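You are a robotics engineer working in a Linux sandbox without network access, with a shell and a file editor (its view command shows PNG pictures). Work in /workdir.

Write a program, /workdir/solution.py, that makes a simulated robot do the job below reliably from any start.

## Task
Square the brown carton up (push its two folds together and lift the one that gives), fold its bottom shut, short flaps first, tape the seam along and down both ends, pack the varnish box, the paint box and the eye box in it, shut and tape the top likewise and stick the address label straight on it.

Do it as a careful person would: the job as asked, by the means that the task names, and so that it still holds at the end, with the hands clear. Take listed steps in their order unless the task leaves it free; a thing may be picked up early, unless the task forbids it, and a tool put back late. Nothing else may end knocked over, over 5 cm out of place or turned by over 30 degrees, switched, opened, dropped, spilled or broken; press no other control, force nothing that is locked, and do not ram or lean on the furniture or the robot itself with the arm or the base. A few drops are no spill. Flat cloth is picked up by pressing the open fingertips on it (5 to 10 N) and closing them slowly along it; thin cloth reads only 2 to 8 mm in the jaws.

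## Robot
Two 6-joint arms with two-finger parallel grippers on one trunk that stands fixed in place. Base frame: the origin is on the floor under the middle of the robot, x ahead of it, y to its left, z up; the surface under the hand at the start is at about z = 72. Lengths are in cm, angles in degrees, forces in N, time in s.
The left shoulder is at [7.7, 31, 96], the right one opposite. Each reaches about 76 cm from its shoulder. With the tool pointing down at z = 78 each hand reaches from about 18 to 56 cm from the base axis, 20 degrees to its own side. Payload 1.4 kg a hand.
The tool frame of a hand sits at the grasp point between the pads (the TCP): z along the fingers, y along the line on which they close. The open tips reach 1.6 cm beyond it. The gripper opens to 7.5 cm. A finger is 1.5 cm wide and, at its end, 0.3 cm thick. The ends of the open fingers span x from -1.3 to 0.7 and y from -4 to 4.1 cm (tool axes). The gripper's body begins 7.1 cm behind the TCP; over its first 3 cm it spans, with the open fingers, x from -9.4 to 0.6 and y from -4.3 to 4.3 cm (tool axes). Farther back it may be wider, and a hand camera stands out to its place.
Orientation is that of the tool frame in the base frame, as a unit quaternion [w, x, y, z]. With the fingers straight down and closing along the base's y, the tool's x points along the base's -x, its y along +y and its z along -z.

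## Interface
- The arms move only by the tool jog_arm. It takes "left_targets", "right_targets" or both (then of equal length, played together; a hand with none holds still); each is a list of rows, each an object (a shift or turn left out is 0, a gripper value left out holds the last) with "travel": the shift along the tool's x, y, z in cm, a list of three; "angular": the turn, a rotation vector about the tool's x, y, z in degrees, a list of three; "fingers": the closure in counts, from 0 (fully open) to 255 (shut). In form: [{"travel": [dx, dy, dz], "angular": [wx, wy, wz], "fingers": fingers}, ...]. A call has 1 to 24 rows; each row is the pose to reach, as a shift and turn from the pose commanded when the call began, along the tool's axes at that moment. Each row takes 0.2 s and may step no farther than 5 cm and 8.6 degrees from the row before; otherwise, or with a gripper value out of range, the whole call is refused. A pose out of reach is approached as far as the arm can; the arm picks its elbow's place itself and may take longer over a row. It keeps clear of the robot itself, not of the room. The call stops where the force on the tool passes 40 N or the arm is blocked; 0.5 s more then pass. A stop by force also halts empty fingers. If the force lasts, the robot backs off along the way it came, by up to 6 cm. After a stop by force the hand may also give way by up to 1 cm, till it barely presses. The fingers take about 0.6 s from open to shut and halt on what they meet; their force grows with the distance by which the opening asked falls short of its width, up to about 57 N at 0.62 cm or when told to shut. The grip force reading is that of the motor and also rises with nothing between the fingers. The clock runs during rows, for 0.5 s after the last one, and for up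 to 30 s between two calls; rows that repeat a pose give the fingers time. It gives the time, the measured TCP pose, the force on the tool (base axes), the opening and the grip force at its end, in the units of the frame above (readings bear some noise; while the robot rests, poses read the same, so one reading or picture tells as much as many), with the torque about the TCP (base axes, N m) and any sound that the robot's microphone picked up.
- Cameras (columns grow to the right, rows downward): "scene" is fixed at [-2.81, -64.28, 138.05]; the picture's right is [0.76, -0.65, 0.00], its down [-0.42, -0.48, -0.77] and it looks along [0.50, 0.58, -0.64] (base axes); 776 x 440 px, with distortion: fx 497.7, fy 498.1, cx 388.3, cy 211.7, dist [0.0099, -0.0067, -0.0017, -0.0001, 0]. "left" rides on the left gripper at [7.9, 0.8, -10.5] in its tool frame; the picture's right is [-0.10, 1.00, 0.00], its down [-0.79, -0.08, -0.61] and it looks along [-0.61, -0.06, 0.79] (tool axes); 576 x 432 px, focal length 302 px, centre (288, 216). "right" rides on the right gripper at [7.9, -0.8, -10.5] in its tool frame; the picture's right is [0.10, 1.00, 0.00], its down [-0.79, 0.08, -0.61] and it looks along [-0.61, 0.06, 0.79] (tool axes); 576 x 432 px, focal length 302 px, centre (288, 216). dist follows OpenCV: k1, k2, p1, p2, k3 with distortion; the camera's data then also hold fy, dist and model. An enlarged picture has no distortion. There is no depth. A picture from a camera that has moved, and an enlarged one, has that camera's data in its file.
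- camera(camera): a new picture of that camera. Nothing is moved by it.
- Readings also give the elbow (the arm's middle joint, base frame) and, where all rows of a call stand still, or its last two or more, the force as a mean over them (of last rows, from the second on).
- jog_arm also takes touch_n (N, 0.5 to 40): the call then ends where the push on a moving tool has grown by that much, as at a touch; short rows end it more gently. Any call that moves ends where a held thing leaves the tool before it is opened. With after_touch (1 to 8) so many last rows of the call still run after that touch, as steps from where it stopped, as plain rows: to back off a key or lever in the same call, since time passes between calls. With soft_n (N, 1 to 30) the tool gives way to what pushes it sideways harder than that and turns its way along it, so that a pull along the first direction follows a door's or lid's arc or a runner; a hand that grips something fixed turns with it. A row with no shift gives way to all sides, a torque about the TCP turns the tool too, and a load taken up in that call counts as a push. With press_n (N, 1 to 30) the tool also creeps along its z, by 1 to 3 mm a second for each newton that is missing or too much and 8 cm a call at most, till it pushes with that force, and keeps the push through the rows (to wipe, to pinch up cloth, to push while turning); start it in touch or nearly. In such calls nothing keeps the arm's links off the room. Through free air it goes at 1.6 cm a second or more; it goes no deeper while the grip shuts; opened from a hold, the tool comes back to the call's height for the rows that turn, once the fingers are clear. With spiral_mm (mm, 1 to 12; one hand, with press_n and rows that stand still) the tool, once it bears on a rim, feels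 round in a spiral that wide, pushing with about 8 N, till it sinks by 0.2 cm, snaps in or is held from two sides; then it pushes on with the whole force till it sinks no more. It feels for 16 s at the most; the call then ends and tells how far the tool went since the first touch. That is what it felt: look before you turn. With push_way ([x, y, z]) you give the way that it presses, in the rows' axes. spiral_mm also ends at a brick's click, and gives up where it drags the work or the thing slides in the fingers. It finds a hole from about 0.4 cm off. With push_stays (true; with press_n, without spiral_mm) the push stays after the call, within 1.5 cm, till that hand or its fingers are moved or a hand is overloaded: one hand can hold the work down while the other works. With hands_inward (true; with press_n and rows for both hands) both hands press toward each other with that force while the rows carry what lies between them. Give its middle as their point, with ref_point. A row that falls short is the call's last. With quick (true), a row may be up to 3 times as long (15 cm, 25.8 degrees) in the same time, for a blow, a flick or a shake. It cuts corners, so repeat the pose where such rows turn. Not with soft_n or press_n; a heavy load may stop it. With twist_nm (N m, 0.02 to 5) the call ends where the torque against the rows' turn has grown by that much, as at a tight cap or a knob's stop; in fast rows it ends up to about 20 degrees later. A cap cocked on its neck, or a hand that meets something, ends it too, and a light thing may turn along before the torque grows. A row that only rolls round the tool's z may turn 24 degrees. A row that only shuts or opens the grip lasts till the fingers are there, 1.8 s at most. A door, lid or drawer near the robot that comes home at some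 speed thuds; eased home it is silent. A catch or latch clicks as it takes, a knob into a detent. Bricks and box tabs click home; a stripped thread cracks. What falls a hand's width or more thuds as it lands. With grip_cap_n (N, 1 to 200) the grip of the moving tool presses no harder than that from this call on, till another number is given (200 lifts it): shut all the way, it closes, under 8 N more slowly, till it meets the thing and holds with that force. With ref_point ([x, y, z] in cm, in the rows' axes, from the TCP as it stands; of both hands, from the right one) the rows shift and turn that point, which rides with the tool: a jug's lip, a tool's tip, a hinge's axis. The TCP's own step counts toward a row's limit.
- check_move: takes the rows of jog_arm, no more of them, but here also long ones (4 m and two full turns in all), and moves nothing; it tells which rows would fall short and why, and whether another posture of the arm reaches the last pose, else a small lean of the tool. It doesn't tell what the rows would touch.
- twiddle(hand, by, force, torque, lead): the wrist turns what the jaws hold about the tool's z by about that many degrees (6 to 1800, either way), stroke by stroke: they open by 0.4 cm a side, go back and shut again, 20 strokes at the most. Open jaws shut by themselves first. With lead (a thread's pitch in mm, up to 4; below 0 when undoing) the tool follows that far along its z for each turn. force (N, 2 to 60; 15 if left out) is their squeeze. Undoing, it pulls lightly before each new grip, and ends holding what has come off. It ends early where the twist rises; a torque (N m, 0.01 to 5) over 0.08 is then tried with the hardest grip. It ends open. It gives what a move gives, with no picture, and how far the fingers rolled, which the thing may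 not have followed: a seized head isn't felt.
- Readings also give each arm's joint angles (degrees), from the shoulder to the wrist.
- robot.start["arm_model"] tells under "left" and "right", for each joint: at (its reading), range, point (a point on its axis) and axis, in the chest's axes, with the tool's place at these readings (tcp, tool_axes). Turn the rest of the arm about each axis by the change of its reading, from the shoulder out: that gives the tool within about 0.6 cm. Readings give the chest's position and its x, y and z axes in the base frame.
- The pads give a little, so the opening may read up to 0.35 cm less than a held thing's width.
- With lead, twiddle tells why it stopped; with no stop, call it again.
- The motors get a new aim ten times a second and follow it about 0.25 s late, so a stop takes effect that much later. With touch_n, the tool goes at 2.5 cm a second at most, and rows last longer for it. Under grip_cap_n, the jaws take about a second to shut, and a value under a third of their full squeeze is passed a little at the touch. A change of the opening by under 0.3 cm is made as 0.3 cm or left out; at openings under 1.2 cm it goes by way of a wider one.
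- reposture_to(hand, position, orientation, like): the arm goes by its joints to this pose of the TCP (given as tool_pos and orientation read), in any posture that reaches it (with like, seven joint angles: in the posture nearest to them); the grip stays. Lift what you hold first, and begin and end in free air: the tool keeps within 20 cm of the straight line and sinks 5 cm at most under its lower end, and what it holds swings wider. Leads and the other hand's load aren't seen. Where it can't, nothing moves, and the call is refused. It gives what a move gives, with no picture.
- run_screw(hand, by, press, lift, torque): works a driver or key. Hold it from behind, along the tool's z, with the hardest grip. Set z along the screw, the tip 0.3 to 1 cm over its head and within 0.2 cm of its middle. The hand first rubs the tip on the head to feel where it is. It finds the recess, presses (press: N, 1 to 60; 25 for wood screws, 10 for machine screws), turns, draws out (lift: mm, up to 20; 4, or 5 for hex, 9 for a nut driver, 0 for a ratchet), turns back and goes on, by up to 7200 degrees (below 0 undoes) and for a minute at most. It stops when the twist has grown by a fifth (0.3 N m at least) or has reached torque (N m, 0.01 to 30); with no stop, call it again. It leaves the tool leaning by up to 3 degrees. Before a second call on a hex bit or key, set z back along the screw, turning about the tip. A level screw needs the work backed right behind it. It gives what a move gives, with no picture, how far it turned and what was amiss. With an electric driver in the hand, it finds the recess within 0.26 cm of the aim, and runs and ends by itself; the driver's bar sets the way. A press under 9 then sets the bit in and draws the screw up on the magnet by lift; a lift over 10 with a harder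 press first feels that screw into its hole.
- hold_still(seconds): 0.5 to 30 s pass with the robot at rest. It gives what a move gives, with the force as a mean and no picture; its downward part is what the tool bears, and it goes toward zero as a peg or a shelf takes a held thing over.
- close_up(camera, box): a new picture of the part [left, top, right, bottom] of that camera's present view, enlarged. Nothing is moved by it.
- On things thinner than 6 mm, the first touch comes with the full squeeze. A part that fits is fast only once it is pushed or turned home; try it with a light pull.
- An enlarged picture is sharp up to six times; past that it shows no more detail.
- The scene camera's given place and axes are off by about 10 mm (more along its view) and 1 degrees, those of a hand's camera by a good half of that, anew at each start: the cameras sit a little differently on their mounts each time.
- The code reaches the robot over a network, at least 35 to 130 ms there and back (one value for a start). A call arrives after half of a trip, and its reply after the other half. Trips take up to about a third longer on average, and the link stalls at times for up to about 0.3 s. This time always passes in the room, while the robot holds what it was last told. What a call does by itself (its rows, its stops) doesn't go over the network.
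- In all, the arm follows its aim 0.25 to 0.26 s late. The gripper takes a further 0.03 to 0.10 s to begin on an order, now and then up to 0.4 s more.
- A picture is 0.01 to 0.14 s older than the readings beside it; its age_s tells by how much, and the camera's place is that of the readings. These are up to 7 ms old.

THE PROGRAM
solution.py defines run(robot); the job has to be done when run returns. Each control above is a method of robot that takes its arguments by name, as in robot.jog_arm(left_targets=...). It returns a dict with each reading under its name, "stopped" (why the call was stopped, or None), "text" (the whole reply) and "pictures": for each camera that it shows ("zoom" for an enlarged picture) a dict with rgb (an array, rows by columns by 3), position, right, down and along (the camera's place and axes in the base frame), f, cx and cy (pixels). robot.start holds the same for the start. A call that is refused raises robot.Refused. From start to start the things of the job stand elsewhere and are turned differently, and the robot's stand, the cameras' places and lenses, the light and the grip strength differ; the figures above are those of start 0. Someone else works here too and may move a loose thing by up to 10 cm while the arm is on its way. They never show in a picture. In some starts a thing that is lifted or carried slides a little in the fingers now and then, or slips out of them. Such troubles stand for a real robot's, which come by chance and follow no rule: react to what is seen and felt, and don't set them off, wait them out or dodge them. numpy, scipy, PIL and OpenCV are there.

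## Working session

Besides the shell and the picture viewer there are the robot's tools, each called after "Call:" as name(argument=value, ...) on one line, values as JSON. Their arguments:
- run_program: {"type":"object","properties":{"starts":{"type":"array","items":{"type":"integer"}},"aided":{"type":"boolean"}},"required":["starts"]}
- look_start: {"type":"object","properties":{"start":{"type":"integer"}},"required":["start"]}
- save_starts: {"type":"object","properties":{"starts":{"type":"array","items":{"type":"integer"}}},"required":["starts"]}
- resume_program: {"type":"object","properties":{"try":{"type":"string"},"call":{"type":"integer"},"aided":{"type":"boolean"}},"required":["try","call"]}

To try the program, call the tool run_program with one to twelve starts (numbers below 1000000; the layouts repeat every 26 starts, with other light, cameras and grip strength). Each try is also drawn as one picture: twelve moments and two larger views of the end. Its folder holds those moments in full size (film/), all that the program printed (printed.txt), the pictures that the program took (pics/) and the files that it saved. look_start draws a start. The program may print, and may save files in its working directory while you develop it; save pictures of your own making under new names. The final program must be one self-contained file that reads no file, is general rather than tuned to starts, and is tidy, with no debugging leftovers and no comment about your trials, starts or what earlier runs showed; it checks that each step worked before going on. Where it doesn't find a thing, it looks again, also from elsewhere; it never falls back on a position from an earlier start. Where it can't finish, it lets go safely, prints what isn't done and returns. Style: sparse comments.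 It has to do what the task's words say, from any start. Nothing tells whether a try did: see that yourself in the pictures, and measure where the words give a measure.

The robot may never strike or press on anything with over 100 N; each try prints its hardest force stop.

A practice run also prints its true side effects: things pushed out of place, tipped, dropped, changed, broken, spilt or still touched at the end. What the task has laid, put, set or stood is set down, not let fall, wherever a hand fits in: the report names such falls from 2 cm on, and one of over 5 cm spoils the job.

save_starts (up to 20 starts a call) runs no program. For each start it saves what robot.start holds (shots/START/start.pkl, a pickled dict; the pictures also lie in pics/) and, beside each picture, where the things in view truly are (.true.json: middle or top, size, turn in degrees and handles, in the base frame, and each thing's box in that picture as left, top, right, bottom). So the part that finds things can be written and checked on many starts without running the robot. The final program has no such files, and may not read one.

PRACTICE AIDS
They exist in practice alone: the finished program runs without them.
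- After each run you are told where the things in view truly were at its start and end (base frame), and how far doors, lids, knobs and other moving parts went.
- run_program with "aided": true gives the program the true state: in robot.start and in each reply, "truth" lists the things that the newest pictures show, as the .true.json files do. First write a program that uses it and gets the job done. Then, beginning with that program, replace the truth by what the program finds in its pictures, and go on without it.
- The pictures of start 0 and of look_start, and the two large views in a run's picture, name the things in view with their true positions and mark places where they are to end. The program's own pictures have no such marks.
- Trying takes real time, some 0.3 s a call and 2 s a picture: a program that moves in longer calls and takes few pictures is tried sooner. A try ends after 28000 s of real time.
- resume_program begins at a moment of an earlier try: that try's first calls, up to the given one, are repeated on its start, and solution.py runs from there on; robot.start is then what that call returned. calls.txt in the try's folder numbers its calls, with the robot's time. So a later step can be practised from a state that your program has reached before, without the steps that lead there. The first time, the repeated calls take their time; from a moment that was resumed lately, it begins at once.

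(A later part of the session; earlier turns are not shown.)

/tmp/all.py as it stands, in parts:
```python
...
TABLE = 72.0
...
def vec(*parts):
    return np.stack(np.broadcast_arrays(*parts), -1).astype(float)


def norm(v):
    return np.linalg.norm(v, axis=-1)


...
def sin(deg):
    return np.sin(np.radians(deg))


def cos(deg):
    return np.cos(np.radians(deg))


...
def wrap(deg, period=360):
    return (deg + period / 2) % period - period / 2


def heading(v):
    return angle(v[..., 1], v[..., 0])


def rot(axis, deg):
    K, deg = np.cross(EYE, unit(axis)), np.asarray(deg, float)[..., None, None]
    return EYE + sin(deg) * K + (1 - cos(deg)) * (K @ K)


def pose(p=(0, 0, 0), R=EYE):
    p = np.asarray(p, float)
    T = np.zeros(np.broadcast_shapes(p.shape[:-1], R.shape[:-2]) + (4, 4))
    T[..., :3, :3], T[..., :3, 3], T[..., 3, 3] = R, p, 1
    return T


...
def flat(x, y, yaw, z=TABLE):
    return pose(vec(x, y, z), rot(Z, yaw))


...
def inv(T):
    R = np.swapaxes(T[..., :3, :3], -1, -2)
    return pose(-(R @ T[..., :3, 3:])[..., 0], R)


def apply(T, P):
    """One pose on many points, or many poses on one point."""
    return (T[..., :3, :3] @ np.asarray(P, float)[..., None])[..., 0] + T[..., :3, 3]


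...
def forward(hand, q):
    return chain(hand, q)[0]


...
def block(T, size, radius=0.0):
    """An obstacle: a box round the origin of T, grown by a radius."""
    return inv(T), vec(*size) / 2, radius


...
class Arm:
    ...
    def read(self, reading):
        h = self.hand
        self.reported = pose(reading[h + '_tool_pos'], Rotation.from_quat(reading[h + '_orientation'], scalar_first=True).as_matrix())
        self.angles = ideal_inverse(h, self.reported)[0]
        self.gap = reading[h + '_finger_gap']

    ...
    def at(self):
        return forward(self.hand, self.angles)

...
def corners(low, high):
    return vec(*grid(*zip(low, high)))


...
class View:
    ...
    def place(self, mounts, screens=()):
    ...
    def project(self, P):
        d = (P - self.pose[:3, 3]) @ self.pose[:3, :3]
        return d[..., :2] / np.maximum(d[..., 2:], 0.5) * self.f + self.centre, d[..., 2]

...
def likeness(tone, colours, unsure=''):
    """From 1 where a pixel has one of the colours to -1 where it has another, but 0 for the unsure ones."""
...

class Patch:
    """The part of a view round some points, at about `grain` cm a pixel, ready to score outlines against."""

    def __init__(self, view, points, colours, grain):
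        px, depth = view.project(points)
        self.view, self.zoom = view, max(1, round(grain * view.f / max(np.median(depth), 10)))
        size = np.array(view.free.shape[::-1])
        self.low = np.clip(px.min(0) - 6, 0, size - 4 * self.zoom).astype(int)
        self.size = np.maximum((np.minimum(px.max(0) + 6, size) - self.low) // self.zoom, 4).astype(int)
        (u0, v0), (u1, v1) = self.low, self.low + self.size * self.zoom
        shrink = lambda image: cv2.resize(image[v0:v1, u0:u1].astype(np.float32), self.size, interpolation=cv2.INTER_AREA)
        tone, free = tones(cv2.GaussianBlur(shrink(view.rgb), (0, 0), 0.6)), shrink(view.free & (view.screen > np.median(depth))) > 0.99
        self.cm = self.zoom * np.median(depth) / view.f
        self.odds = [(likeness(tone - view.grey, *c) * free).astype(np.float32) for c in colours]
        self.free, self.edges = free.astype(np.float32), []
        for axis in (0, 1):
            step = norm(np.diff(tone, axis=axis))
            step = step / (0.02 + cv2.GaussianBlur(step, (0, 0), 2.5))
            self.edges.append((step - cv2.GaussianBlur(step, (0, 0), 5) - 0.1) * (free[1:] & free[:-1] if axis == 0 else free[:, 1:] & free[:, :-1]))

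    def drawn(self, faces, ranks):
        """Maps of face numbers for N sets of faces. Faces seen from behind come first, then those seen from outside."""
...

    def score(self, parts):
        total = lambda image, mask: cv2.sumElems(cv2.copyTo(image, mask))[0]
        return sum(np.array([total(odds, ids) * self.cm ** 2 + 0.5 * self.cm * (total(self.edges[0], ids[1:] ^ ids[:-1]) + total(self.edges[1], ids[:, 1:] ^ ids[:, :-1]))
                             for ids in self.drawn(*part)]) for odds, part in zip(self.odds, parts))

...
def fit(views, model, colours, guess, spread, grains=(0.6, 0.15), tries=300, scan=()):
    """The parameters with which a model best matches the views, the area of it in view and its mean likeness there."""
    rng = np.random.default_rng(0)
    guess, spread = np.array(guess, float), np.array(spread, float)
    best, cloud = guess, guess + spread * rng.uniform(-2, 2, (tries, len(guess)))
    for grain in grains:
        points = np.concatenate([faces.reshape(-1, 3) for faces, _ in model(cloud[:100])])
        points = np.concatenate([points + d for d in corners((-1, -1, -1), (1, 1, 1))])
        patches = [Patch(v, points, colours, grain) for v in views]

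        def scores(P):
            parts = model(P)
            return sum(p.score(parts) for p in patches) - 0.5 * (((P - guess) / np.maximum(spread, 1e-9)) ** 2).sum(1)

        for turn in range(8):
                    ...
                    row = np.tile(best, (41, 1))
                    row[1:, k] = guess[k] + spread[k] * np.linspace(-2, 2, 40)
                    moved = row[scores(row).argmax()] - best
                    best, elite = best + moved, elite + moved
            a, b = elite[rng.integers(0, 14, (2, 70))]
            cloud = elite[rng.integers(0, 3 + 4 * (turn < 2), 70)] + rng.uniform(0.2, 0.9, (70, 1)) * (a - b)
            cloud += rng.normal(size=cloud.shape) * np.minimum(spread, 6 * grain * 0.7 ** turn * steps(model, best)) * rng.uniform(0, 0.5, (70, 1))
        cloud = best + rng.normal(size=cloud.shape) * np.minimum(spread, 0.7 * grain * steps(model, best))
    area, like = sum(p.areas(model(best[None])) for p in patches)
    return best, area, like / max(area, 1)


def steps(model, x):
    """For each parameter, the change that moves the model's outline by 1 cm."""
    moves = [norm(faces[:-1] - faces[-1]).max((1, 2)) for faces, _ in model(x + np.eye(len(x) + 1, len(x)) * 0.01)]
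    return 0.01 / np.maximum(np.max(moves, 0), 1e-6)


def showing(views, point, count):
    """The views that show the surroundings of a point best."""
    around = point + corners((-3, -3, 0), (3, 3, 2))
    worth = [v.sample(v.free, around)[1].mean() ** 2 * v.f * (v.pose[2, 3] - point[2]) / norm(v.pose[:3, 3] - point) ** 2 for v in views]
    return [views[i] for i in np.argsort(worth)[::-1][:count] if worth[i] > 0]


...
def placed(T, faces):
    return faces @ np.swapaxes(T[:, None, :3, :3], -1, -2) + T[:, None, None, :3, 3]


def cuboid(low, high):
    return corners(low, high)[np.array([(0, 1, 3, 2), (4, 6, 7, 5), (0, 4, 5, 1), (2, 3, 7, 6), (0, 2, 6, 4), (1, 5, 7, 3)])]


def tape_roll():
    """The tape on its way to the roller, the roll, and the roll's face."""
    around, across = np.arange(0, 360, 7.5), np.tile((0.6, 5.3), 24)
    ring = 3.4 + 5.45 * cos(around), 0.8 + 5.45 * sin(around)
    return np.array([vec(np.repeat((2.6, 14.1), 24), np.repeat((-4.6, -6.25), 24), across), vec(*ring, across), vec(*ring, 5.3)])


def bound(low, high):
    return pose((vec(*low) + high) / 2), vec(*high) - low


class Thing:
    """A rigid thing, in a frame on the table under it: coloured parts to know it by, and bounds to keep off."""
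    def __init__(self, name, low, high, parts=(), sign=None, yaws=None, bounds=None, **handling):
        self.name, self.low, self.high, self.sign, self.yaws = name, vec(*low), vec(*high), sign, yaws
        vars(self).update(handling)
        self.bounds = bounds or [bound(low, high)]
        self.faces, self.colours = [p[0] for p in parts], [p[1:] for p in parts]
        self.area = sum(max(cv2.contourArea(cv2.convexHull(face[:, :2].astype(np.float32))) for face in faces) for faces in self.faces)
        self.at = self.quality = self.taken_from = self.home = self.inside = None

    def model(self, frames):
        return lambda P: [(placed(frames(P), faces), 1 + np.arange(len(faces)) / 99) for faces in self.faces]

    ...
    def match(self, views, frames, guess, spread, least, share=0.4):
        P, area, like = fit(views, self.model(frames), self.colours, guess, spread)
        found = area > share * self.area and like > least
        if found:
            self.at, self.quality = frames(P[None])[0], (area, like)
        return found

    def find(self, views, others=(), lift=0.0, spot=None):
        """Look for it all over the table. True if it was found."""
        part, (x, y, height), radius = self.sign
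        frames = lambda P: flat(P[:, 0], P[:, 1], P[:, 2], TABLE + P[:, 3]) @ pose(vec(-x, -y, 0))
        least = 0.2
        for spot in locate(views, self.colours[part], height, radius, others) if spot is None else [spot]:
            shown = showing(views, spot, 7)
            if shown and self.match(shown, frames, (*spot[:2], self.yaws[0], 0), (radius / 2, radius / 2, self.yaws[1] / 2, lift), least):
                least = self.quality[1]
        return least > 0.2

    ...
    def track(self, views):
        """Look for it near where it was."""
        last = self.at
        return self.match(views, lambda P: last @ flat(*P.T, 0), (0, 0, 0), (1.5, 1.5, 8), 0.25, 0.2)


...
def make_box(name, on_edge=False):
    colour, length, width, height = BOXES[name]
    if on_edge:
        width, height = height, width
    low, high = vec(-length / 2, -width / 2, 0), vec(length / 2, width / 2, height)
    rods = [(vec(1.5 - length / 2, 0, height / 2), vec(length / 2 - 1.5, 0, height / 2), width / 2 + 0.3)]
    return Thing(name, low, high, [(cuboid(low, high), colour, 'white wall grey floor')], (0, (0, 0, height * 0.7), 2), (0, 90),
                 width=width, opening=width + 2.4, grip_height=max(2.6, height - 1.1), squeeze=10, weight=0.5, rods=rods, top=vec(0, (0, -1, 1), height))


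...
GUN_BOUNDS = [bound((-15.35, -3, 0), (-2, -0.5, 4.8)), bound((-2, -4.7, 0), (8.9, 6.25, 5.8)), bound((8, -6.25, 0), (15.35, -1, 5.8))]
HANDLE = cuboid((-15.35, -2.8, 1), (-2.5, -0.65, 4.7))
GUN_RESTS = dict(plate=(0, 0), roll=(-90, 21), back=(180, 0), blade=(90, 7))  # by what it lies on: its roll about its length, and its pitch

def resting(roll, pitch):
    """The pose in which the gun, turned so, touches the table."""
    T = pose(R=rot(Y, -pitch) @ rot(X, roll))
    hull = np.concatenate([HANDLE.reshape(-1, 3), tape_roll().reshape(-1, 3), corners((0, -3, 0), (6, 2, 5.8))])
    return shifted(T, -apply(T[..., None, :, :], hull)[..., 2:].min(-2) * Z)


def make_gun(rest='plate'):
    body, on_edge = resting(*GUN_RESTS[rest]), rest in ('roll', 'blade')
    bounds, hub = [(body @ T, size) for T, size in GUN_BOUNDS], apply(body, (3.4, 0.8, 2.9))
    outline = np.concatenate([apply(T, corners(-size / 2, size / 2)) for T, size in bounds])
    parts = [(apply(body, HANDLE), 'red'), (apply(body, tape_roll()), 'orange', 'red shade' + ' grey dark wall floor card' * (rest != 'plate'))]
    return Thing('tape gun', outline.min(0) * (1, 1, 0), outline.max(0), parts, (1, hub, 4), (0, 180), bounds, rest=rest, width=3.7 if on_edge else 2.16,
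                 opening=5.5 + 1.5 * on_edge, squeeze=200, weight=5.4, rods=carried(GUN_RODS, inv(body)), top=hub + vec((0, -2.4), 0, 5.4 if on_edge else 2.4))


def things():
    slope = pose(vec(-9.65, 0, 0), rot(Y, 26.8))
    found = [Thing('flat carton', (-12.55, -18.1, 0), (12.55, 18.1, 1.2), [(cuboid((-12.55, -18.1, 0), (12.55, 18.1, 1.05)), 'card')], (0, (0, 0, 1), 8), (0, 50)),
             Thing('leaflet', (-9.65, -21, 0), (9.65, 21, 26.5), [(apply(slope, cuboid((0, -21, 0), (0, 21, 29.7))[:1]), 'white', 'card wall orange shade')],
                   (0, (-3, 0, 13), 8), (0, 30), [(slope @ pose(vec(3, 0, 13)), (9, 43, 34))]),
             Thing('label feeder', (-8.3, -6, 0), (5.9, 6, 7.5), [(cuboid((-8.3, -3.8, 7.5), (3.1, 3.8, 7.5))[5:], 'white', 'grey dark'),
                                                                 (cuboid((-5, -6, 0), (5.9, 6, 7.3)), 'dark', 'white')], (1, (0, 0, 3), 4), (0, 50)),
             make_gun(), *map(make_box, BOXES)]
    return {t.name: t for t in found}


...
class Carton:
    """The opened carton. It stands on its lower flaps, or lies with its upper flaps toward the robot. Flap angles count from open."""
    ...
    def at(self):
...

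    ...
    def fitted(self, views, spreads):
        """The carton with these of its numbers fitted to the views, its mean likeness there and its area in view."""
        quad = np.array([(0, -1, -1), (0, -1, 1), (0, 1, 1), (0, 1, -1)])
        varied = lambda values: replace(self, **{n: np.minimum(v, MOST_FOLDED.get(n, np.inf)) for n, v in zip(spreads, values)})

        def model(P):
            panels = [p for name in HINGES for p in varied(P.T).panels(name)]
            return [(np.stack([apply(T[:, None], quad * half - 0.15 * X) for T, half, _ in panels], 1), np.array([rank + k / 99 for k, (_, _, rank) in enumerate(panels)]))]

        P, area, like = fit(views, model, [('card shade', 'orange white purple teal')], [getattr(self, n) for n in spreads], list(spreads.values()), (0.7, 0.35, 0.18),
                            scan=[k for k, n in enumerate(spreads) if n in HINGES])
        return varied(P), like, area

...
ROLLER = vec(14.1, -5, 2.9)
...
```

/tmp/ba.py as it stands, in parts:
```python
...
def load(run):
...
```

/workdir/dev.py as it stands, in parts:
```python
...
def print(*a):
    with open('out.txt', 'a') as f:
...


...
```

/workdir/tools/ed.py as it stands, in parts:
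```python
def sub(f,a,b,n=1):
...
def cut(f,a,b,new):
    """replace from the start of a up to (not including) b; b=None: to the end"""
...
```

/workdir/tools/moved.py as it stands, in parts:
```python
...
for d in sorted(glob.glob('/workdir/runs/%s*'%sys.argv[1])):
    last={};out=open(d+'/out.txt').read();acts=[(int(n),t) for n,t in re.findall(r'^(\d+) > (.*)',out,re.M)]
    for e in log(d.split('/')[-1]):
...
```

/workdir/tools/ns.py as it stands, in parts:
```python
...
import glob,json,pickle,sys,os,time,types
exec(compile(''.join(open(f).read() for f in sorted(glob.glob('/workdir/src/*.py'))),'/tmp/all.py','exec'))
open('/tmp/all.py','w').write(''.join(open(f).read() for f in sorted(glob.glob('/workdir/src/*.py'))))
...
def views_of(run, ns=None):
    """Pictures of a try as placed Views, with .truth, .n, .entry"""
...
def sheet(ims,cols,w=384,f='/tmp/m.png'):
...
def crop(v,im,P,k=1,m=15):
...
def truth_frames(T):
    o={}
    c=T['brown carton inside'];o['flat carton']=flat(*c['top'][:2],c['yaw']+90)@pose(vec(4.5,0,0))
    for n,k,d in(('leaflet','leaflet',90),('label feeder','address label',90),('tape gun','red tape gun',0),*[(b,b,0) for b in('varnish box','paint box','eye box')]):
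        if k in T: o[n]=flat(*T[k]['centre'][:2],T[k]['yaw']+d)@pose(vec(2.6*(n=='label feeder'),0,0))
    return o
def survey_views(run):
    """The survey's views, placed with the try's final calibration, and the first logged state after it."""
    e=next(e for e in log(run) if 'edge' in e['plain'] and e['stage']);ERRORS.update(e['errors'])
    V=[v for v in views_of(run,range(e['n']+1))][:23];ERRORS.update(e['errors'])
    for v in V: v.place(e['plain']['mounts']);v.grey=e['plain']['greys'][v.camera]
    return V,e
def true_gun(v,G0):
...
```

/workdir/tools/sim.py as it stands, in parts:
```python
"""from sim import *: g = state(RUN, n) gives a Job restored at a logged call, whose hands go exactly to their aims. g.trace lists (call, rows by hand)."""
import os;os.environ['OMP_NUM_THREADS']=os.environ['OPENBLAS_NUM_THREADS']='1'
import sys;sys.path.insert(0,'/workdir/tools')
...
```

View /tmp/m.png

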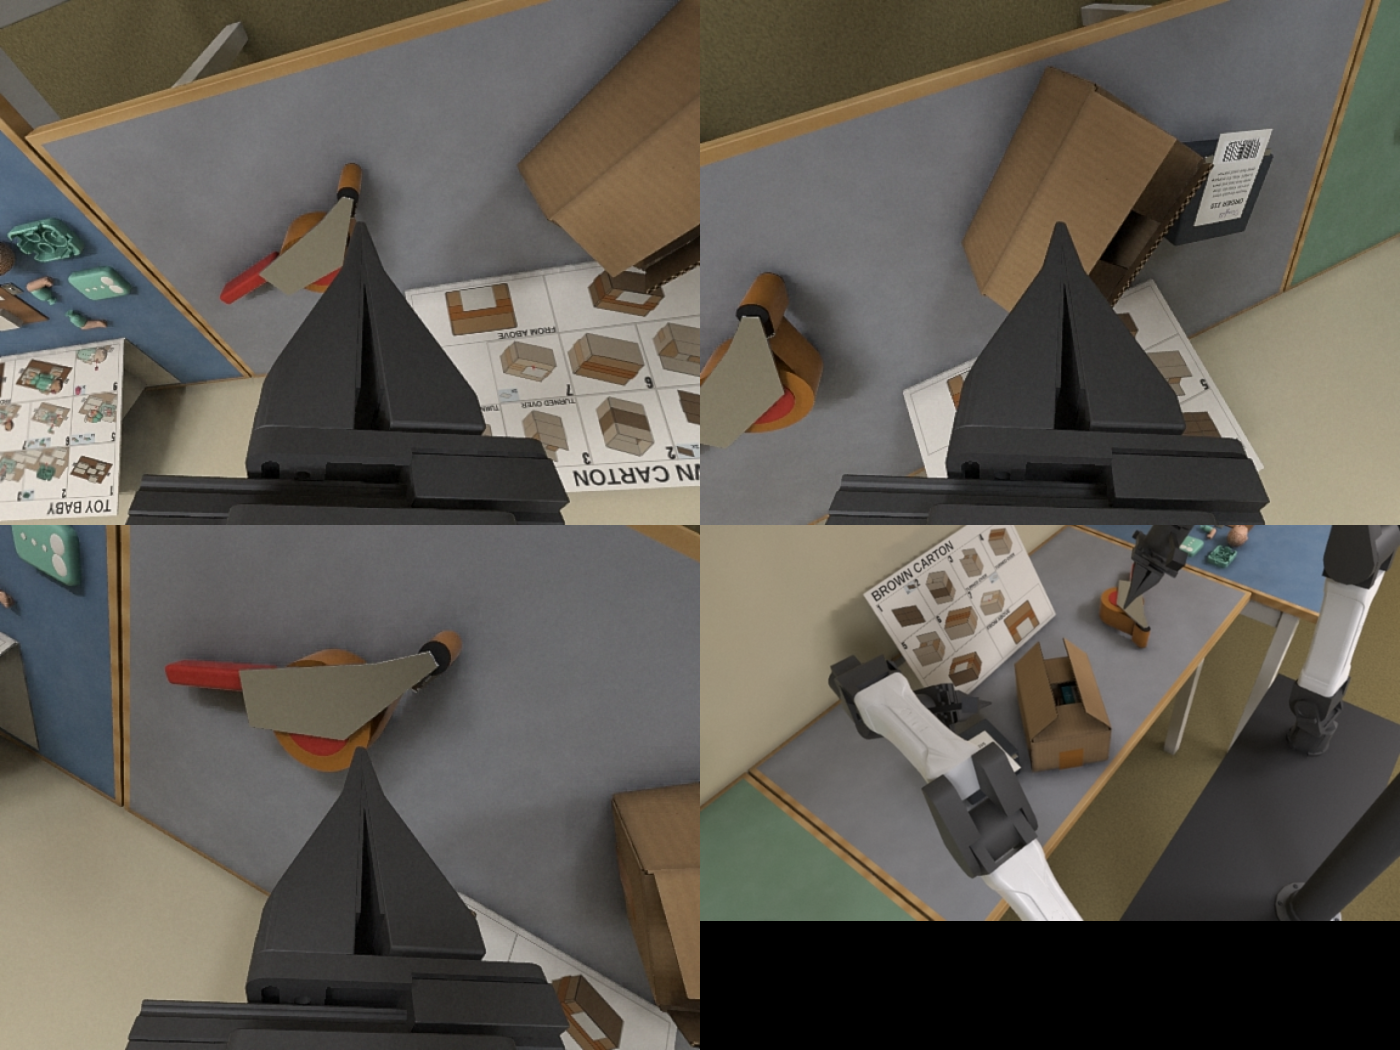

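```bash
cd /workdir && cp -r src src_097 && grep -n "\.faces\|\.colours\|\.model(\|Patch(\|fit(\|tape_roll\|HANDLE\|\.area\b\|\.quality" src/*.py dev.py exp/full.py tools/*.py | grep -v "^src/e_fit" | cut -c1-220; cat tools/ed.py; cat src/j_pack.py src/k_label.py
```

```text
src/k_label.py:41:        P, area, like = fit(views, lambda P: label_faces(frames(P), P[:, 3]), [('white', 'grey dark')], (0, 0, 0, sag), spread)
dev.py:70:def fit(*a, **k):
dev.py:71:    G['fit'] = _fit(*a, **k)
def sub(f,a,b,n=1):
    f=f if '/' in f or f=='dev.py' else __import__('glob').glob('/workdir/src/'+f[0]+'_*')[0]
    s=open(f).read(); assert s.count(a)==n,(f,a[:80],s.count(a)); open(f,'w').write(s.replace(a,b))
def cut(f,a,b,new):
    """replace from the start of a up to (not including) b; b=None: to the end"""
    f=f if '/' in f or f=='dev.py' else __import__('glob').glob('/workdir/src/'+f[0]+'_*')[0]
    s=open(f).read(); assert s.count(a)==1,(f,a,s.count(a)); i=s.index(a); j=len(s) if b is None else s.index(b,i+1)
    open(f,'w').write(s[:i]+new+s[j:])


# ----------------------------------------------------------------- packing

# Where each box goes across the carton. The eye box lies on the paint box.
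PLACES = {'varnish box': 3.6, 'paint box': -3.2}


class Packer(Taper):
    def turn_over(self):
        for _ in range(5):
            before = self.carton
            if before.lower and not before.lying:
                return
            self.carry(Carton(**self.fold_place, lower=90, lying=not before.lying))
            self.look(rivals=[before])
        raise Halt('the carton does not turn over')

    def hand_over(self, box, grips, grip_cost):
        """Lay a box where the right hand can take it, if it does not lie so."""
        goals, cost = self.box_places()
        strained = lambda frames, but=(): self.awkward('right', box, frames, grips, grip_cost - grip_cost.min(), but)
        rating = lambda *but: cost + 4 * strained(goals, but) + np.maximum(4.5 - box.gaps(goals, self.obstacles(box, *but)), 0) ** 2
        for _ in range(3):
            if strained(box.at[None])[0] < 5:
                return
            alone = rating(*self.boxes) + apart(goals, box.at)[0] / 20
            if rating().min() > alone.min() + 8:
                self.clear([block(goals[alone.argmin()], (24, 18, 10))], box)
            self.shift_box(box, goals, cost + apart(goals, box.at)[0] / 20 + 4 * strained(goals))

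    def pack_box(self, box):
        c, under = self.carton, self.boxes[1]
        x, near_y, z = (*np.clip(under.inside[:2], -3.2, 3.2), under.high[2] + 0.7) if box is self.boxes[2] else (PLACES[box.name], None, 0.7)
        tilt, way, y, lean = grid(np.arange(0, 21, 5), (-1, 1), np.arange(-3.5, 3.6, 0.5), np.arange(-12, 13, 4))
        grips = side_grips(tilt, way, vec(0, 0, box.grip_height))
        held = lambda x, z, lean: pose(vec(x, y, z), rot(Y, lean) @ rot(Z, -90 * way))
        goals = held(x, z + box.high[1] * np.abs(sin(lean)), lean)
        way_in = np.stack([held(0, 20, -22), held(x / 2, 13, -12), held(x, 9, lean), shifted(goals, 2.5 * Z), goals], 1) @ grips[:, None]
        q, cost = strain('right', c.at @ way_in)
        cost += 6 * np.maximum(2 - clearance('right', q, box.width + 1, [], c.blocks()).min(1), 0) ** 2 + (lean / 12) ** 2 + ((tilt - 12) / 10) ** 2
        if near_y is not None:
            cost += 4 * np.maximum(np.abs(y - near_y) - 1.5, 0) ** 2
        self.hand_over(box, grips[::len(grips) // 10], cost.reshape(10, -1).min(1))
        i = self.pick('right', box, grips, cost, c.at @ way_in)
        self.go('right', c.at @ way_in[i, 0], pace=0.7)
        at = self.glance()
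        for T in way_in[i, :4]:
            self.line({'right': at @ T}, step=1.2)
        self.release('right', at @ goals[i], 2.5)
        box.at = None
        for T in way_in[i, 2::-1]:
            self.line({'right': at @ T}, step=1.5)
        if not self.note_if_packed(box):
            self.seek(box)

    def note_if_packed(self, box):
        frames = lambda P: self.carton.at @ flat(*P.T)
        view = self.picture('right', False)
        view.grey = view.grey + LIGHT_INSIDE
        if box.match([view], frames, (0, 0, 90, 2), (2.5, 3.5, 30, 1), 0.2):
            box.inside = apply(inv(self.carton.at), box.at[:3, 3])
        box.at = None
        return box.inside is not None

    def seek(self, thing):
        """Find a thing that has got away. A box may have fallen into the carton."""
        if thing in self.boxes and self.carton and self.carton.lower:
            self.go('right', self.gaze('right', self.carton.at[:3, 3], self.obstacles(), 90, 36), 7.5)
            if self.note_if_packed(thing):
                return
        self.search(thing)

    def pack(self):
        for box in self.boxes:
            for _ in range(3):
                if box.inside is None:
                    self.pack_box(box)
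            if box.inside is None:
                raise Halt(f'the {box.name} does not get into the carton')


# --------------------------------------------------------------- labelling

LENGTH, WIDTH = 11.4, 7.6
LAYING_DIP = 25
LAYING = np.array([(0, 0, 10), (2.2, 0, 7), (2.2, 0, 5.8), (0.9, 0, 3.8), (0.2, 0, 2), (0, 0, 0.7)])  # lets the free end stay where it lands
LEAVING = np.array([(0, 0, 1.1), (-3.5, 0, 1.3), (-5, 0, 5)])


def pinch(dip, roll):
    """A grip on the label's end in the label's frame, with one finger above the other, dipping by an angle."""
    return tip_at(vec(1.9 - LENGTH / 2, 0, 0), rot(Y, dip - 90) @ DOWN @ rot(Z, roll))


def label_faces(frames, sag):
    """The label's thirds, the second and the last of which hang down more and more."""
    T, faces = frames @ pose(-LENGTH / 2 * X), []
    for bend in (1, 0.5, 0):
        faces.append(apply(T[:, None], cuboid((0, -WIDTH / 2, 0), (LENGTH / 3, WIDTH / 2, 0))[5]))
        T = T @ pose(LENGTH / 3 * X, rot(Y, bend * sag))
    return [(np.stack(faces, 1), 1 + np.arange(3) / 99)]


def label_place(carton, roll):
    """The cost and the label's frame for the half of the top where it is laid more easily with this roll."""
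    places = carton.rim @ flat(vec(-3, 3), 0, -90, 0.05)
    cost = strain('left', places[:, None] @ shifted(pinch(LAYING_DIP, roll), np.concatenate([LAYING, LEAVING])))[1] + (0, 0.5)
    return cost.min(), places[cost.argmin()]


class Labeller(Packer):
    pinched = None  # the roll of the left hand while it holds the label
    label_at = None

    def see_label(self, frame, sag, spread):
        """The label's frame near this one, or None, and the views from above that it is sought in."""
        self.travel('right', self.gaze('right', frame[:3, 3], self.obstacles() + self.other('right'), 65, 28, heading(frame[:3, 0])), self.obstacles(), 7.5)
        self.left.load = []
        frames, views = lambda P: frame @ flat(P[:, 0], P[:, 1], P[:, 2], 0), [self.picture(c) for c in ('right', 'scene')]
        P, area, like = fit(views, lambda P: label_faces(frames(P), P[:, 3]), [('white', 'grey dark')], (0, 0, 0, sag), spread)
        print('  label', P, area, like)  # dev
        return frames(P[None])[0] if area > 40 and like > 0.3 else None, views

    def plan_peeling(self, carton):
        """With the carton standing so: a score, the left hand's poses in the feeder's frame, and its roll."""
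        dip, roll = grid(np.arange(0, 46, 5), (90, 270))
        grips = pose(vec(-2.6, 0, 7.6)) @ pinch(dip, roll)
        paths = np.stack([grips @ pose(-5 * Z), grips, shifted(grips, vec(-2, 0, 2)), shifted(grips, vec(-4, 0, 9))], 1)
        cost = (dip / 12) ** 2 + [3 * label_place(carton, r)[0] for r in roll]
        i, score = best_path(dict(left=self.feeder.at @ paths), cost, 3, [], self.clutter() + carton.blocks(), margin=1.5)
        return score, paths[i], roll[i]

    def peel_label(self):
        """Pinch the label's free end and draw it off the feeder. The carton is set aside first where that helps."""
        out, y, yaw = grid(np.arange(5.0), np.arange(-24.0, -17), (10.0, 15, 20))
        aside = self.station(self.fold_place['x'] + out, y, yaw, (out / 2) ** 2 + ((y + 21) / 3) ** 2 + ((yaw - 15) / 5) ** 2, 16, {})
        for _ in range(4):
            if self.plan_peeling(replace(self.carton, **aside))[0] + 4 < self.plan_peeling(self.carton)[0]:
                self.move_to(aside)
            _, path, roll = self.plan_peeling(self.carton)
            self.left.point = TIP
            self.go('left', self.feeder.at @ path[0], 3)
            if self.still_there('left', self.feeder):
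                break
        before, on, pulled, lifted = self.feeder.at @ path
        self.line({'left': before})
        self.line({'left': on}, step=1, rest=1)
        self.grip('left', 0, 6, grip_cap_n=15)
        self.pinched = roll
        self.line({'left': pulled}, step=0.7)
        self.line({'left': lifted}, step=1)

    def wiper(self, goal, spots, avoid):
        """The right hand's pose as a function of its fingertips' place over the label."""
        Rs = leanings(np.arange(8, 41, 8), 20, 30)
        paths = np.stack([goal @ tip_at(vec(*p), Rs, END) for p in spots], 1)
        cost = (Rs[:, 0, 0] * 3) ** 2 + 4 * norm(Rs[:, :, 2] - unit(vec(-0.4, 0, -1)))
        R = Rs[self.choose('right', paths, cost, 0, self.clutter() + avoid, self.carton.blocks(), 1.5)]
        self.right.point = END
        return lambda *p: goal @ tip_at(vec(*p), R, END)

    def lay_label(self):
        """Lay the label on the carton from its free end on, and press that down before the left hand lets go. Gives its frame."""
        arm, roll = self.left, self.pinched
        goal = label_place(self.carton, roll)[1]
        arm.load = carried([(vec(0, y, 0), vec(4, y, -3), 2) for y in (-2, 2)], pinch(0, roll))
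        self.go('left', goal @ shifted(pinch(LAYING_DIP, roll), LAYING[0]), pace=0.6)
        seen, views = self.see_label(arm.at @ inv(pinch(0, roll)), 14, (0.6, 0.6, 4, 6))
        if seen is None:
            self.pinched = None
            raise Halt('the label is not in the fingers')
        self.glance(views)
        down = pinch(LAYING_DIP, roll) @ inv(pinch(0, roll)) @ inv(seen) @ arm.at
        over = lambda *d: {'left': goal @ shifted(down, vec(*d))}
        wiper = self.wiper(goal, ((4.5, 0, 5), (4.5, 0, 0), (0, 0, 0)), swept('left', [goal @ down], 1.5))
        for d in LAYING:
            self.line(over(*d), step=0.7)
        self.pinched = None
        self.travel('right', wiper(4.5, 0, 5), self.obstacles(), 0)
        for x in (4.5, 2.2, 0):
            self.line({'right': wiper(x, 0, 1.5)}, step=1)
            self.line({'right': wiper(x, 0, 0)}, {'right': -6 * Z}, step=1, rest=2)
        self.line(over(*LEAVING[0]), gaps={'left': 1.4}, rest=3)
        self.line(over(*LEAVING[1]), step=0.6)
        self.line({**over(*LEAVING[2]), 'right': wiper(1, 0, 5)}, step=1)
        return goal

    def rub(self, label):
        """Rub the label down all over, while the left hand keeps the carton from sliding."""
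        spot = self.carton.rim @ flat(-1.2 * apply(inv(self.carton.rim), label[:3, 3])[0], 8.5, -90, 0)
        Rs = rot(Y, np.repeat((30, 45), 2) - 90) @ DOWN @ rot(Z, (90, 270) * 2)
        paths = np.stack([spot @ tip_at(z * Z, Rs) for z in (5, 0.2)], 1)
        above, on = paths[self.choose('left', paths, joint_steps(self.left.q, inverse('left', paths[:, 0])[0]) / 9, 0, self.clutter())]
        path = vec((4.6, -4.6, -4.6, 4.6, 4.6, -4.6), np.repeat((2.4, 0, -2.4), 2), 0)
        wiper = self.wiper(label, [path[0] + 5 * Z, *path], swept('left', [on]))
        self.bring(dict(left=above, right=wiper(*path[0] + 5 * Z)), dict(left=0, right=0))
        self.line(dict(left=on, right=wiper(*path[0])), dict(left=-9 * Z, right=-6 * Z), step=1, rest=1)
        for a, b in zip(path, path[1:]):
            push = {'right': 2 * label[:3, :3] @ unit(b - a) - 6 * Z}
            self.line({'right': wiper(*a)}, push)
            self.line({'right': wiper(*b)}, push, step=1, rest=1)
            print('   rub', b, apply(inv(label), self.right.tip))  # dev
        self.line(dict(left=on, right=wiper(*path[-1])))
        self.line(dict(left=above, right=wiper(*path[-1] + 5 * Z)), step=1.5)

    def label(self):
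        if self.label_at is None:
            if self.pinched is None:
                self.peel_label()
            self.label_at = self.lay_label()
        seen = self.see_label(self.label_at, 0, (1, 1, 4, 0))[0]
        if seen is None:
            raise Halt('the label is not to be seen on the carton')
        self.rub(seen)
        if abs(wrap(heading(seen[:3, 0]) - self.carton.yaw - 90, 180)) > 6:
            print('The label is not quite straight.')
```

```bash
cd /workdir && sed -i "s#glob.glob('/workdir/src/\*.py')#glob.glob('/workdir/'+os.environ.get('SRC','src')+'/*.py')#g" tools/ns.py && PYTHONPATH=tools python3 - <<'E'
from ed import *
sub('e',"""        self.odds = [(likeness(tone - view.grey, *c) * free).astype(np.float32) for c in colours]
""","""        self.odds = [(np.float32(likeness(tone - view.grey, *colour) * free), np.resize(np.uint8([0] + [c == colour for c in colours]), 256)) for colour in dict.fromkeys(colours)]
""")
sub('e','ready to score outlines against."""','ready to score outlines against. Each face has its colour."""')
cut('e',"    def score(self, parts):","def fit(",'''    def score(self, faces, ranks):
        return np.array([self.like(ids) + 0.5 * self.cm * (total(self.edges[0], ids[1:] ^ ids[:-1]) + total(self.edges[1], ids[:, 1:] ^ ids[:, :-1]))
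                         for ids in self.drawn(faces, ranks)])

    def like(self, ids):
        return sum(total(odds, cv2.LUT(ids, own)) for odds, own in self.odds) * self.cm ** 2

    def areas(self, faces, ranks):
        """How many square cm of a model are in view, and the sum of their likeness."""
        ids = next(self.drawn(faces, ranks))
        return vec(total(self.free, ids) * self.cm ** 2, self.like(ids))


''')
sub('e','class Patch:','''def total(image, mask):
    return cv2.sumElems(cv2.copyTo(image, mask))[0]


class Patch:''')
sub('e',"points = np.concatenate([faces.reshape(-1, 3) for faces, _ in model(cloud[:100])])","points = model(cloud[:100])[0].reshape(-1, 3)")
sub('e',"""            parts = model(P)
            return sum(p.score(parts) for p""","""            shape = model(P)
            return sum(p.score(*shape) for p""")
sub('e',"p.areas(model(best[None]))","p.areas(*model(best[None]))")
cut('e',"    moves = [norm(faces[:-1]","\n\ndef showing","""    faces = model(x + np.eye(len(x) + 1, len(x)) * 0.01)[0]
    return 0.01 / np.maximum(norm(faces[:-1] - faces[-1]).max((1, 2)), 1e-6)
""")
cut('e',"def tape_roll():","def bound(",'''def disc(x, y, z, radius):
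    """A face that looks up, or down if the radius is negative."""
    around = np.arange(0, 360, 15) * np.sign(radius)
    return vec(x + radius * cos(around), y + radius * sin(around), z)


''')
sub('e',"""        self.faces, self.colours = [p[0] for p in parts], [p[1:] for p in parts]
        self.area = sum(max(cv2.contourArea(cv2.convexHull(face[:, :2].astype(np.float32))) for face in faces) for faces in self.faces)
""","""        faces, self.colours = [face for p in parts for face in p[0]], [p[1:] for p in parts for _ in p[0]]
        self.faces = np.array([np.resize(face, (max(map(len, faces)), 3)) for face in faces])
        self.area = max((cv2.contourArea(cv2.convexHull(np.float32(face[:, :2]))) for face in faces), default=0)
""")
sub('e',"return lambda P: [(placed(frames(P), faces), 1 + np.arange(len(faces)) / 99) for faces in self.faces]","return lambda P: (placed(frames(P), self.faces), 1 + np.arange(len(self.faces)) / 99)")
sub('e',"part, (x, y, height), radius = self.sign","(x, y, height), radius = self.sign")
sub('e',"self.colours[part]","self.colours[0]")
sub('e',"(0, (0, 0, height * 0.7), 2)","((0, 0, height * 0.7), 2)")
cut('e',"HANDLE = cuboid(","GUN_RESTS =","""ROLL = [disc(3.4, 0.8, 0.6, -5.45), disc(3.4, 0.8, 5.3, 5.45)]
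HANDLE = cuboid((-15.35, -2.8, 1), (-2.5, -0.65, 4.7))
# From the inside outward: the roll, the roller and the tape between them; the handle and the hub; the roller's ends; the plate.
GUN_PARTS = [([np.concatenate(ROLL), np.concatenate([disc(14.1, -5, z, 1.25) for z in (0.6, 5.3)]), vec(*np.repeat([(2.6, 14.1), (-4.6, -6.25)], 2, 1), (0.6, 5.3, 5.3, 0.6)), *ROLL],
              'orange', 'shade card rust'),
             ([np.concatenate([HANDLE[1, ::-1], HANDLE[0]]), disc(3.4, 0.8, 0.6, -3.75), disc(3.4, 0.8, 5.3, 3.75)], 'red', 'rust'),
             ([disc(14.1, -5, 0.3, -1.25), disc(14.1, -5, 5.5, 1.25)], 'dark', 'grey'),
             ([vec((-4.5, -3.1, 4.3, 13.4, 12.4), (-2.5, 2.6, 3.2, -4.4, -5.5), 0)], 'wall floor', 'grey dark shade white')]
""")
sub('e',"np.concatenate([HANDLE.reshape(-1, 3), tape_roll().reshape(-1, 3), corners((0, -3, 0), (6, 2, 5.8))])","np.concatenate([*(face for part in GUN_PARTS for face in part[0]), disc(3.4, 0.8, 5.8, 1)])")
cut('e',"    parts = [(apply(body, HANDLE)","    return Thing('tape gun'","    parts = [([apply(body, face) for face in faces], *colour) for faces, *colour in GUN_PARTS]\n")
sub('e',"parts, (1, hub, 4),","parts, (hub, 4),")
sub('e',"(0, (0, 0, 1), 8)","((0, 0, 1), 8)")
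sub('e',"(0, (-3, 0, 13), 8)","((-3, 0, 13), 8)")
cut('e',"Thing('label feeder'","             make_gun(),","""Thing('label feeder', (-8.3, -6, 0), (5.9, 6, 7.5), [(cuboid((-5, -6, 0), (5.9, 6, 7.3)), 'dark', 'white'),
                                                                 (cuboid((-8.3, -3.8, 7.5), (3.1, 3.8, 7.5))[5:], 'white', 'grey dark')], ((0, 0, 3), 4), (0, 50)),
""")
sub('e',"return [(np.stack([apply(T[:, None], quad * half - 0.15 * X) for T, half, _ in panels], 1), np.array([rank + k / 99 for k, (_, _, rank) in enumerate(panels)]))]",
"return np.stack([apply(T[:, None], quad * half - 0.15 * X) for T, half, _ in panels], 1), np.array([rank + k / 99 for k, (_, _, rank) in enumerate(panels)])")
sub('e',"[('card shade', 'orange white purple teal')], [getattr","[('card shade', 'orange white purple teal')] * 12, [getattr")
sub('k',"return [(np.stack(faces, 1), 1 + np.arange(3) / 99)]","return np.stack(faces, 1), 1 + np.arange(3) / 99")
sub('k',"[('white', 'grey dark')], (0, 0, 0, sag)","[('white', 'grey dark')] * 3, (0, 0, 0, sag)")
E
cat > /tmp/ov.py <<'E'
from ns import *
ims=[]
for run,ns_,rest in (('097_start186',(79,80,81,82),'plate'),('097_start186',(122,123,124,125),'plate'),('097_start207',(81,82,83,84),'roll'),('097_start210',(94,95,96,97),'roll')):
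    V=views_of(run,ns_)
    R={}
    for r in GUN_RESTS:
        t=make_gun(r);t0=time.time();ok=t.find(V);R[r]=t;print(run,r,ok,t.quality and np.round([*t.quality,np.prod(t.quality)],2),'%.1fs'%(time.time()-t0))
    t=R[rest]
    for v in V:
        if v.camera!='scene':
            F=t.model(lambda P:t.at[None])(None)[0][0];im=cv2.resize(v.rgb,None,fx=2,fy=2,interpolation=cv2.INTER_CUBIC)
            for f in F: cv2.polylines(im,[cv2.convexHull((((v.project(f)[0]+.5)*2-.5)*16).round().astype(np.int32))],True,(0,255,0),1,cv2.LINE_AA,4)
            ims.append(crop(v,im,F,2))
sheet(ims,4,400)
E
PYTHONPATH=tools:$PYTHONPATH python3 /tmp/ov.py
```

```text
097_start186 plate True [431.2    0.56 241.84] 1.7s
097_start186 roll False None 0.6s
097_start186 back False None 1.5s
097_start186 blade False None 0.7s
097_start186 plate True [289.01   0.65 188.26] 1.2s
097_start186 roll False None 1.1s
097_start186 back False None 1.2s
097_start186 blade False None 1.4s
097_start207 plate False None 1.5s
097_start207 roll True [349.1    0.48 167.95] 1.3s
097_start207 back False None 1.5s
097_start207 blade False None 1.5s
097_start210 plate False None 1.8s
097_start210 roll True [280.95   0.73 204.  ] 1.9s
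097_start210 back False None 1.8s
097_start210 blade True [348.52   0.44 153.13] 1.7s
```

View /tmp/m.png

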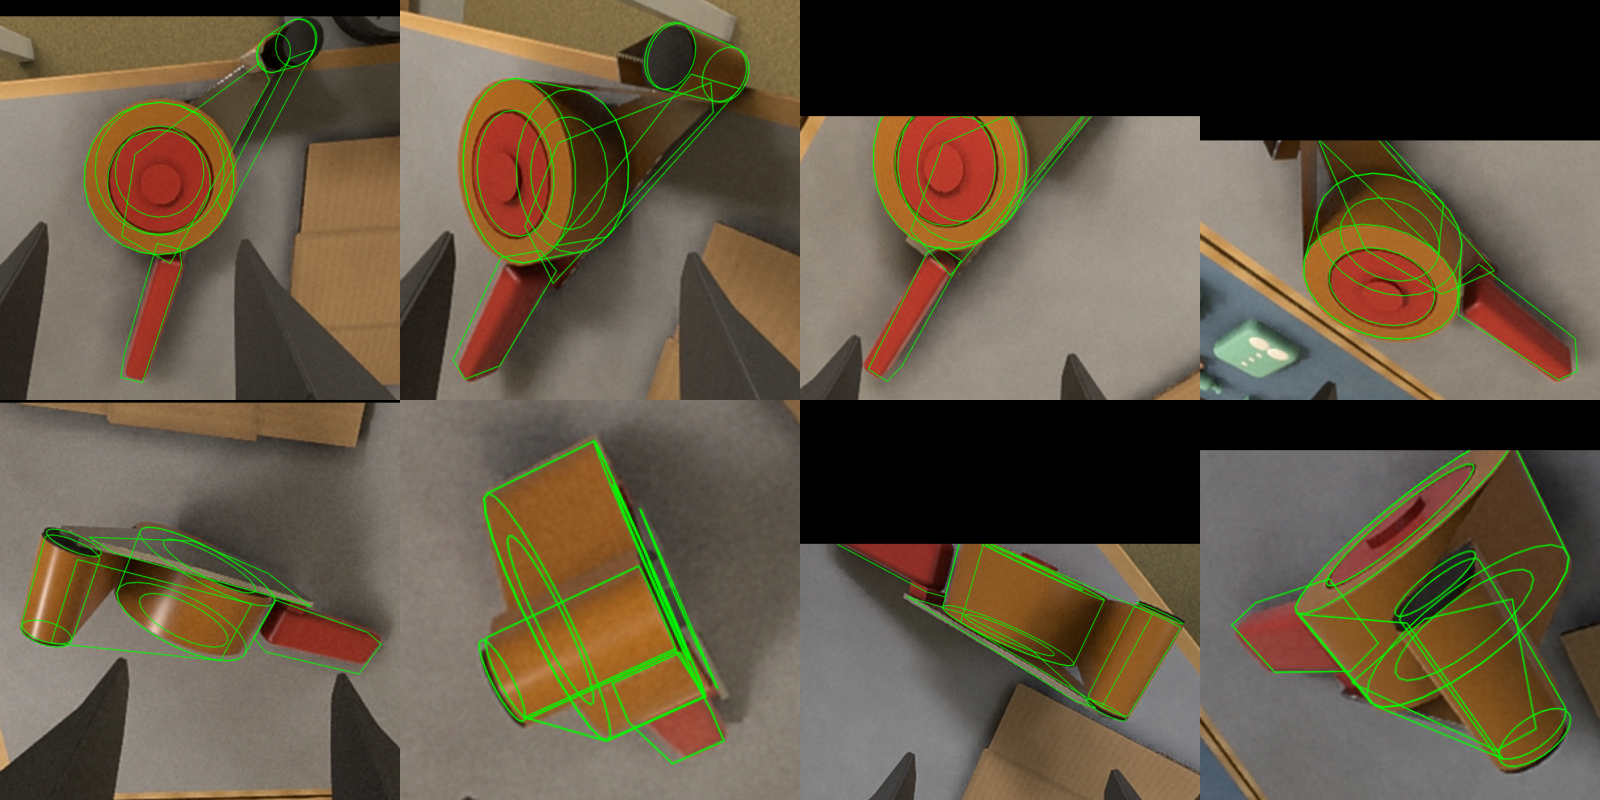

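```bash
cd /workdir && PYTHONPATH=tools python3 - <<'E'
from ed import *
sub('e',"[(2.6, 14.1), (-4.6, -6.25)]","[(8.2, 13), (3.4, -5.6)]")
sub('e',"(-4.5, -3.1, 4.3, 13.4, 12.4), (-2.5, 2.6, 3.2, -4.4, -5.5)","(-4.8, -3.2, 4.3, 13.8, 12.8), (-2.5, 2.6, 3.2, -4.4, -5.5)")
E
cat > /tmp/reg.py <<'E'
import os;os.environ['OMP_NUM_THREADS']=os.environ['OPENBLAS_NUM_THREADS']='1'
from ns import *
cv2.setNumThreads(1)
import re
out=dict(sg=[],sf=[],tg=[],tf=[],hand=[])
for d in sorted(glob.glob('/workdir/runs/093_*')+glob.glob('/workdir/runs/095_*')+glob.glob('/workdir/runs/097_*')):
    run=d.split('/')[-1]
    V,e=survey_views(run);T={t['name']:t for v in V for t in v.truth or []};gauge=e['G']['gauge']
    def err(t,T,k,dx,dy):
        if k not in T or t.at is None: return [9,9,99,0,0] if k in T else None
        E=inv(gauge@flat(*T[k]['centre'][:2],T[k]['yaw']+dy)@pose(dx*X))@t.at
        return [*E[:2,3],wrap(heading(E[:3,0])),t.quality[1],t.quality[0]/t.area]
    key={'tape gun':('red tape gun',0,0),'label feeder':('address label',2.6,90)}
    for n,tag in (('tape gun','sg'),('label feeder','sf')):
        t=things()[n];t.find(V,[block(pose(vec(e['plain']['edge'] - 50, 0, TABLE)), (98, 300, 60))],0.6);r=err(t,T,*key[n])
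        if r: out[tag].append([*r,int(run[-3:]),0])
    for n,name in re.findall(r'^(\d+) seen (tape gun|label feeder)',open(d+'/out.txt').read(),re.M):
        n=int(n);V=views_of(run,(n-1,n))
        if len(V)!=2 or V[1].camera!='scene' or (run[:3]=='097' and n>80): continue
        s=V[0].entry;T={t['name']:t for v in V for t in v.truth or []}
        ths=things();ths['label feeder'].at=s['things']['label feeder'];c=s['carton'] and Carton(**s['carton'])
        for v in V: v.place(s['plain']['mounts'],[t.outline for t in (c,ths['label feeder']) if t])
        t=ths[name];t.at=s['things'][name]
        if t.at is not None:
            ok=t.track(V)
            if not ok: t.at=None
            r=err(t,T,*key[name])
            if r: out['t'+name.split()[1][0]].append([*r,int(run[-3:]),n])
        elif s['arms']['right']['held']=='tape gun':
            a=s['arms']['right'];at=forward('right',a['angles'])
            frames = lambda P: at @ pose(vec(P[:, 0], 0, P[:, 1]), rot(Y, P[:, 2])) @ inv(a['grip'])
            ok=t.match(V,frames,(0,0,0),(0.6,0.6,5),0.1);tg=true_gun(V[0],t.at) if ok else None
            if tg is not None:
                E=inv(tg)@t.at;out['hand'].append([*(apply(E,ROLLER)-ROLLER)[:2],heading(E[:3,0]),t.quality[1],t.quality[0]/t.area,int(run[-3:]),n])
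pickle.dump(out,open('/tmp/reg_%s.pkl'%os.environ.get('SRC','src'),'wb'))
for k,v in out.items():
    v=np.array(v);g=v[v[:,0]<9];print(k,len(v),'missed',v[v[:,0]>=9][:,5:].tolist(),'mean',g[:,:5].mean(0),'sd',g[:,:3].std(0),'max',np.abs(g[:,:3]).max(0),'min',g[:,3:5].min(0))
E
(SRC=src_097 PYTHONPATH=tools:$PYTHONPATH python3 /tmp/reg.py > /tmp/old.txt 2>&1 &  PYTHONPATH=tools:$PYTHONPATH python3 /tmp/reg.py > /tmp/new.txt 2>&1; wait); cat /tmp/old.txt; echo; cat /tmp/new.txt
```

```text
Traceback (most recent call last):
  File "/tmp/reg.py", line 37, in <module>
    v=np.array(v);g=v[v[:,0]<9];print(k,len(v),'missed',v[v[:,0]>=9][:,5:].tolist(),'mean',g[:,:5].mean(0),'sd',g[:,:3].std(0),'max',np.abs(g[:,:3]).max(0),'min',g[:,3:5].min(0))
                      ~^^^^^
IndexError: too many indices for array: array is 1-dimensional, but 2 were indexed

Traceback (most recent call last):
  File "/tmp/reg.py", line 37, in <module>
    v=np.array(v);g=v[v[:,0]<9];print(k,len(v),'missed',v[v[:,0]>=9][:,5:].tolist(),'mean',g[:,:5].mean(0),'sd',g[:,:3].std(0),'max',np.abs(g[:,:3]).max(0),'min',g[:,3:5].min(0))
                      ~^^^^^
IndexError: too many indices for array: array is 1-dimensional, but 2 were indexed
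```

```bash
cd /workdir && ls runs/093_start173 runs/095_start186 runs/097_start186; python3 -c "
import pickle
for s in ('src','src_097'): print({k:len(v) for k,v in pickle.load(open('/tmp/reg_%s.pkl'%s,'rb')).items()})"; grep -c "seen tape" runs/093_start173/out.txt;  grep "seen tape" runs/093_start173/out.txt
```

```text
runs/093_start173:
calls.txt
film
film.png
log.pkl
out.txt
pics
printed.txt
solution.py

runs/095_start186:
calls.txt
film
film.png
log.pkl
out.txt
pics
printed.txt
solution.py

runs/097_start186:
calls.txt
film
film.png
log.pkl
out.txt
pics
printed.txt
solution.py
{'sg': 0, 'sf': 0, 'tg': 78, 'tf': 14, 'hand': 29}
{'sg': 0, 'sf': 0, 'tg': 78, 'tf': 14, 'hand': 29}
4
302 seen tape gun True [55.37  0.53] err 0.2 -0.2 yaw 0.6
312 seen tape gun True [199.31   0.57] err 0.5 -2.6 yaw 7.7
666 seen tape gun True [61.94  0.55] err 0.1 -0.2 yaw 0.6
676 seen tape gun False [194.39   0.39] 
```

```bash
cd /workdir && sed -i "s/if 'edge' in e\['plain'\] and e\['stage'\])/if 'greys' in e['plain'] and e['stage'])/" tools/ns.py && (SRC=src_097 PYTHONPATH=tools:$PYTHONPATH python3 /tmp/reg.py > /tmp/old.txt 2>&1 &  PYTHONPATH=tools:$PYTHONPATH python3 /tmp/reg.py > /tmp/new.txt 2>&1; wait); cat /tmp/old.txt; echo; cat /tmp/new.txt
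```

```text
sg 17 missed [] mean [ 0.1  -0.09 -0.96  0.44  6.72] sd [0.16 0.21 1.  ] max [0.49 0.64 2.27] min [0.38 5.58]
sf 17 missed [] mean [ 0.07 -0.   -0.15  0.5   8.  ] sd [0.08 0.08 0.39] max [0.22 0.17 0.73] min [0.46 7.42]
tg 78 missed [[172.0, 398.0], [172.0, 398.0], [186.0, 69.0], [186.0, 69.0]] mean [ 0.09 -0.09  0.3   0.55  1.36] sd [0.22 0.21 0.61] max [0.68 0.65 1.84] min [0.36 0.35]
tf 14 missed [] mean [ 0.13 -0.03 -0.47  0.62  1.61] sd [0.18 0.19 0.93] max [0.51 0.4  2.25] min [0.53 0.89]
hand 29 missed [] mean [ 0.04 -0.02  0.43  0.59  1.25] sd [0.18 0.21 0.57] max [0.46 0.42 1.36] min [0.37 0.8 ]

sg 17 missed [] mean [ 0.02 -0.03 -1.25  0.56 10.1 ] sd [0.15 0.15 0.65] max [0.33 0.33 3.17] min [0.52 8.22]
sf 17 missed [] mean [ 0.07  0.   -0.19  0.74  9.61] sd [0.08 0.08 0.37] max [0.21 0.18 0.88] min [0.69 8.97]
tg 78 missed [] mean [ 0.13 -0.06  0.19  0.68  2.11] sd [0.33 0.24 0.77] max [1.49 0.78 1.86] min [0.53 0.25]
tf 14 missed [] mean [ 0.12 -0.02 -0.57  0.8   2.16] sd [0.17 0.19 0.88] max [0.49 0.39 2.28] min [0.72 1.21]
hand 29 missed [] mean [-0.06 -0.02  0.43  0.67  1.84] sd [0.16 0.21 0.57] max [0.38 0.42 1.36] min [0.51 1.13]
```

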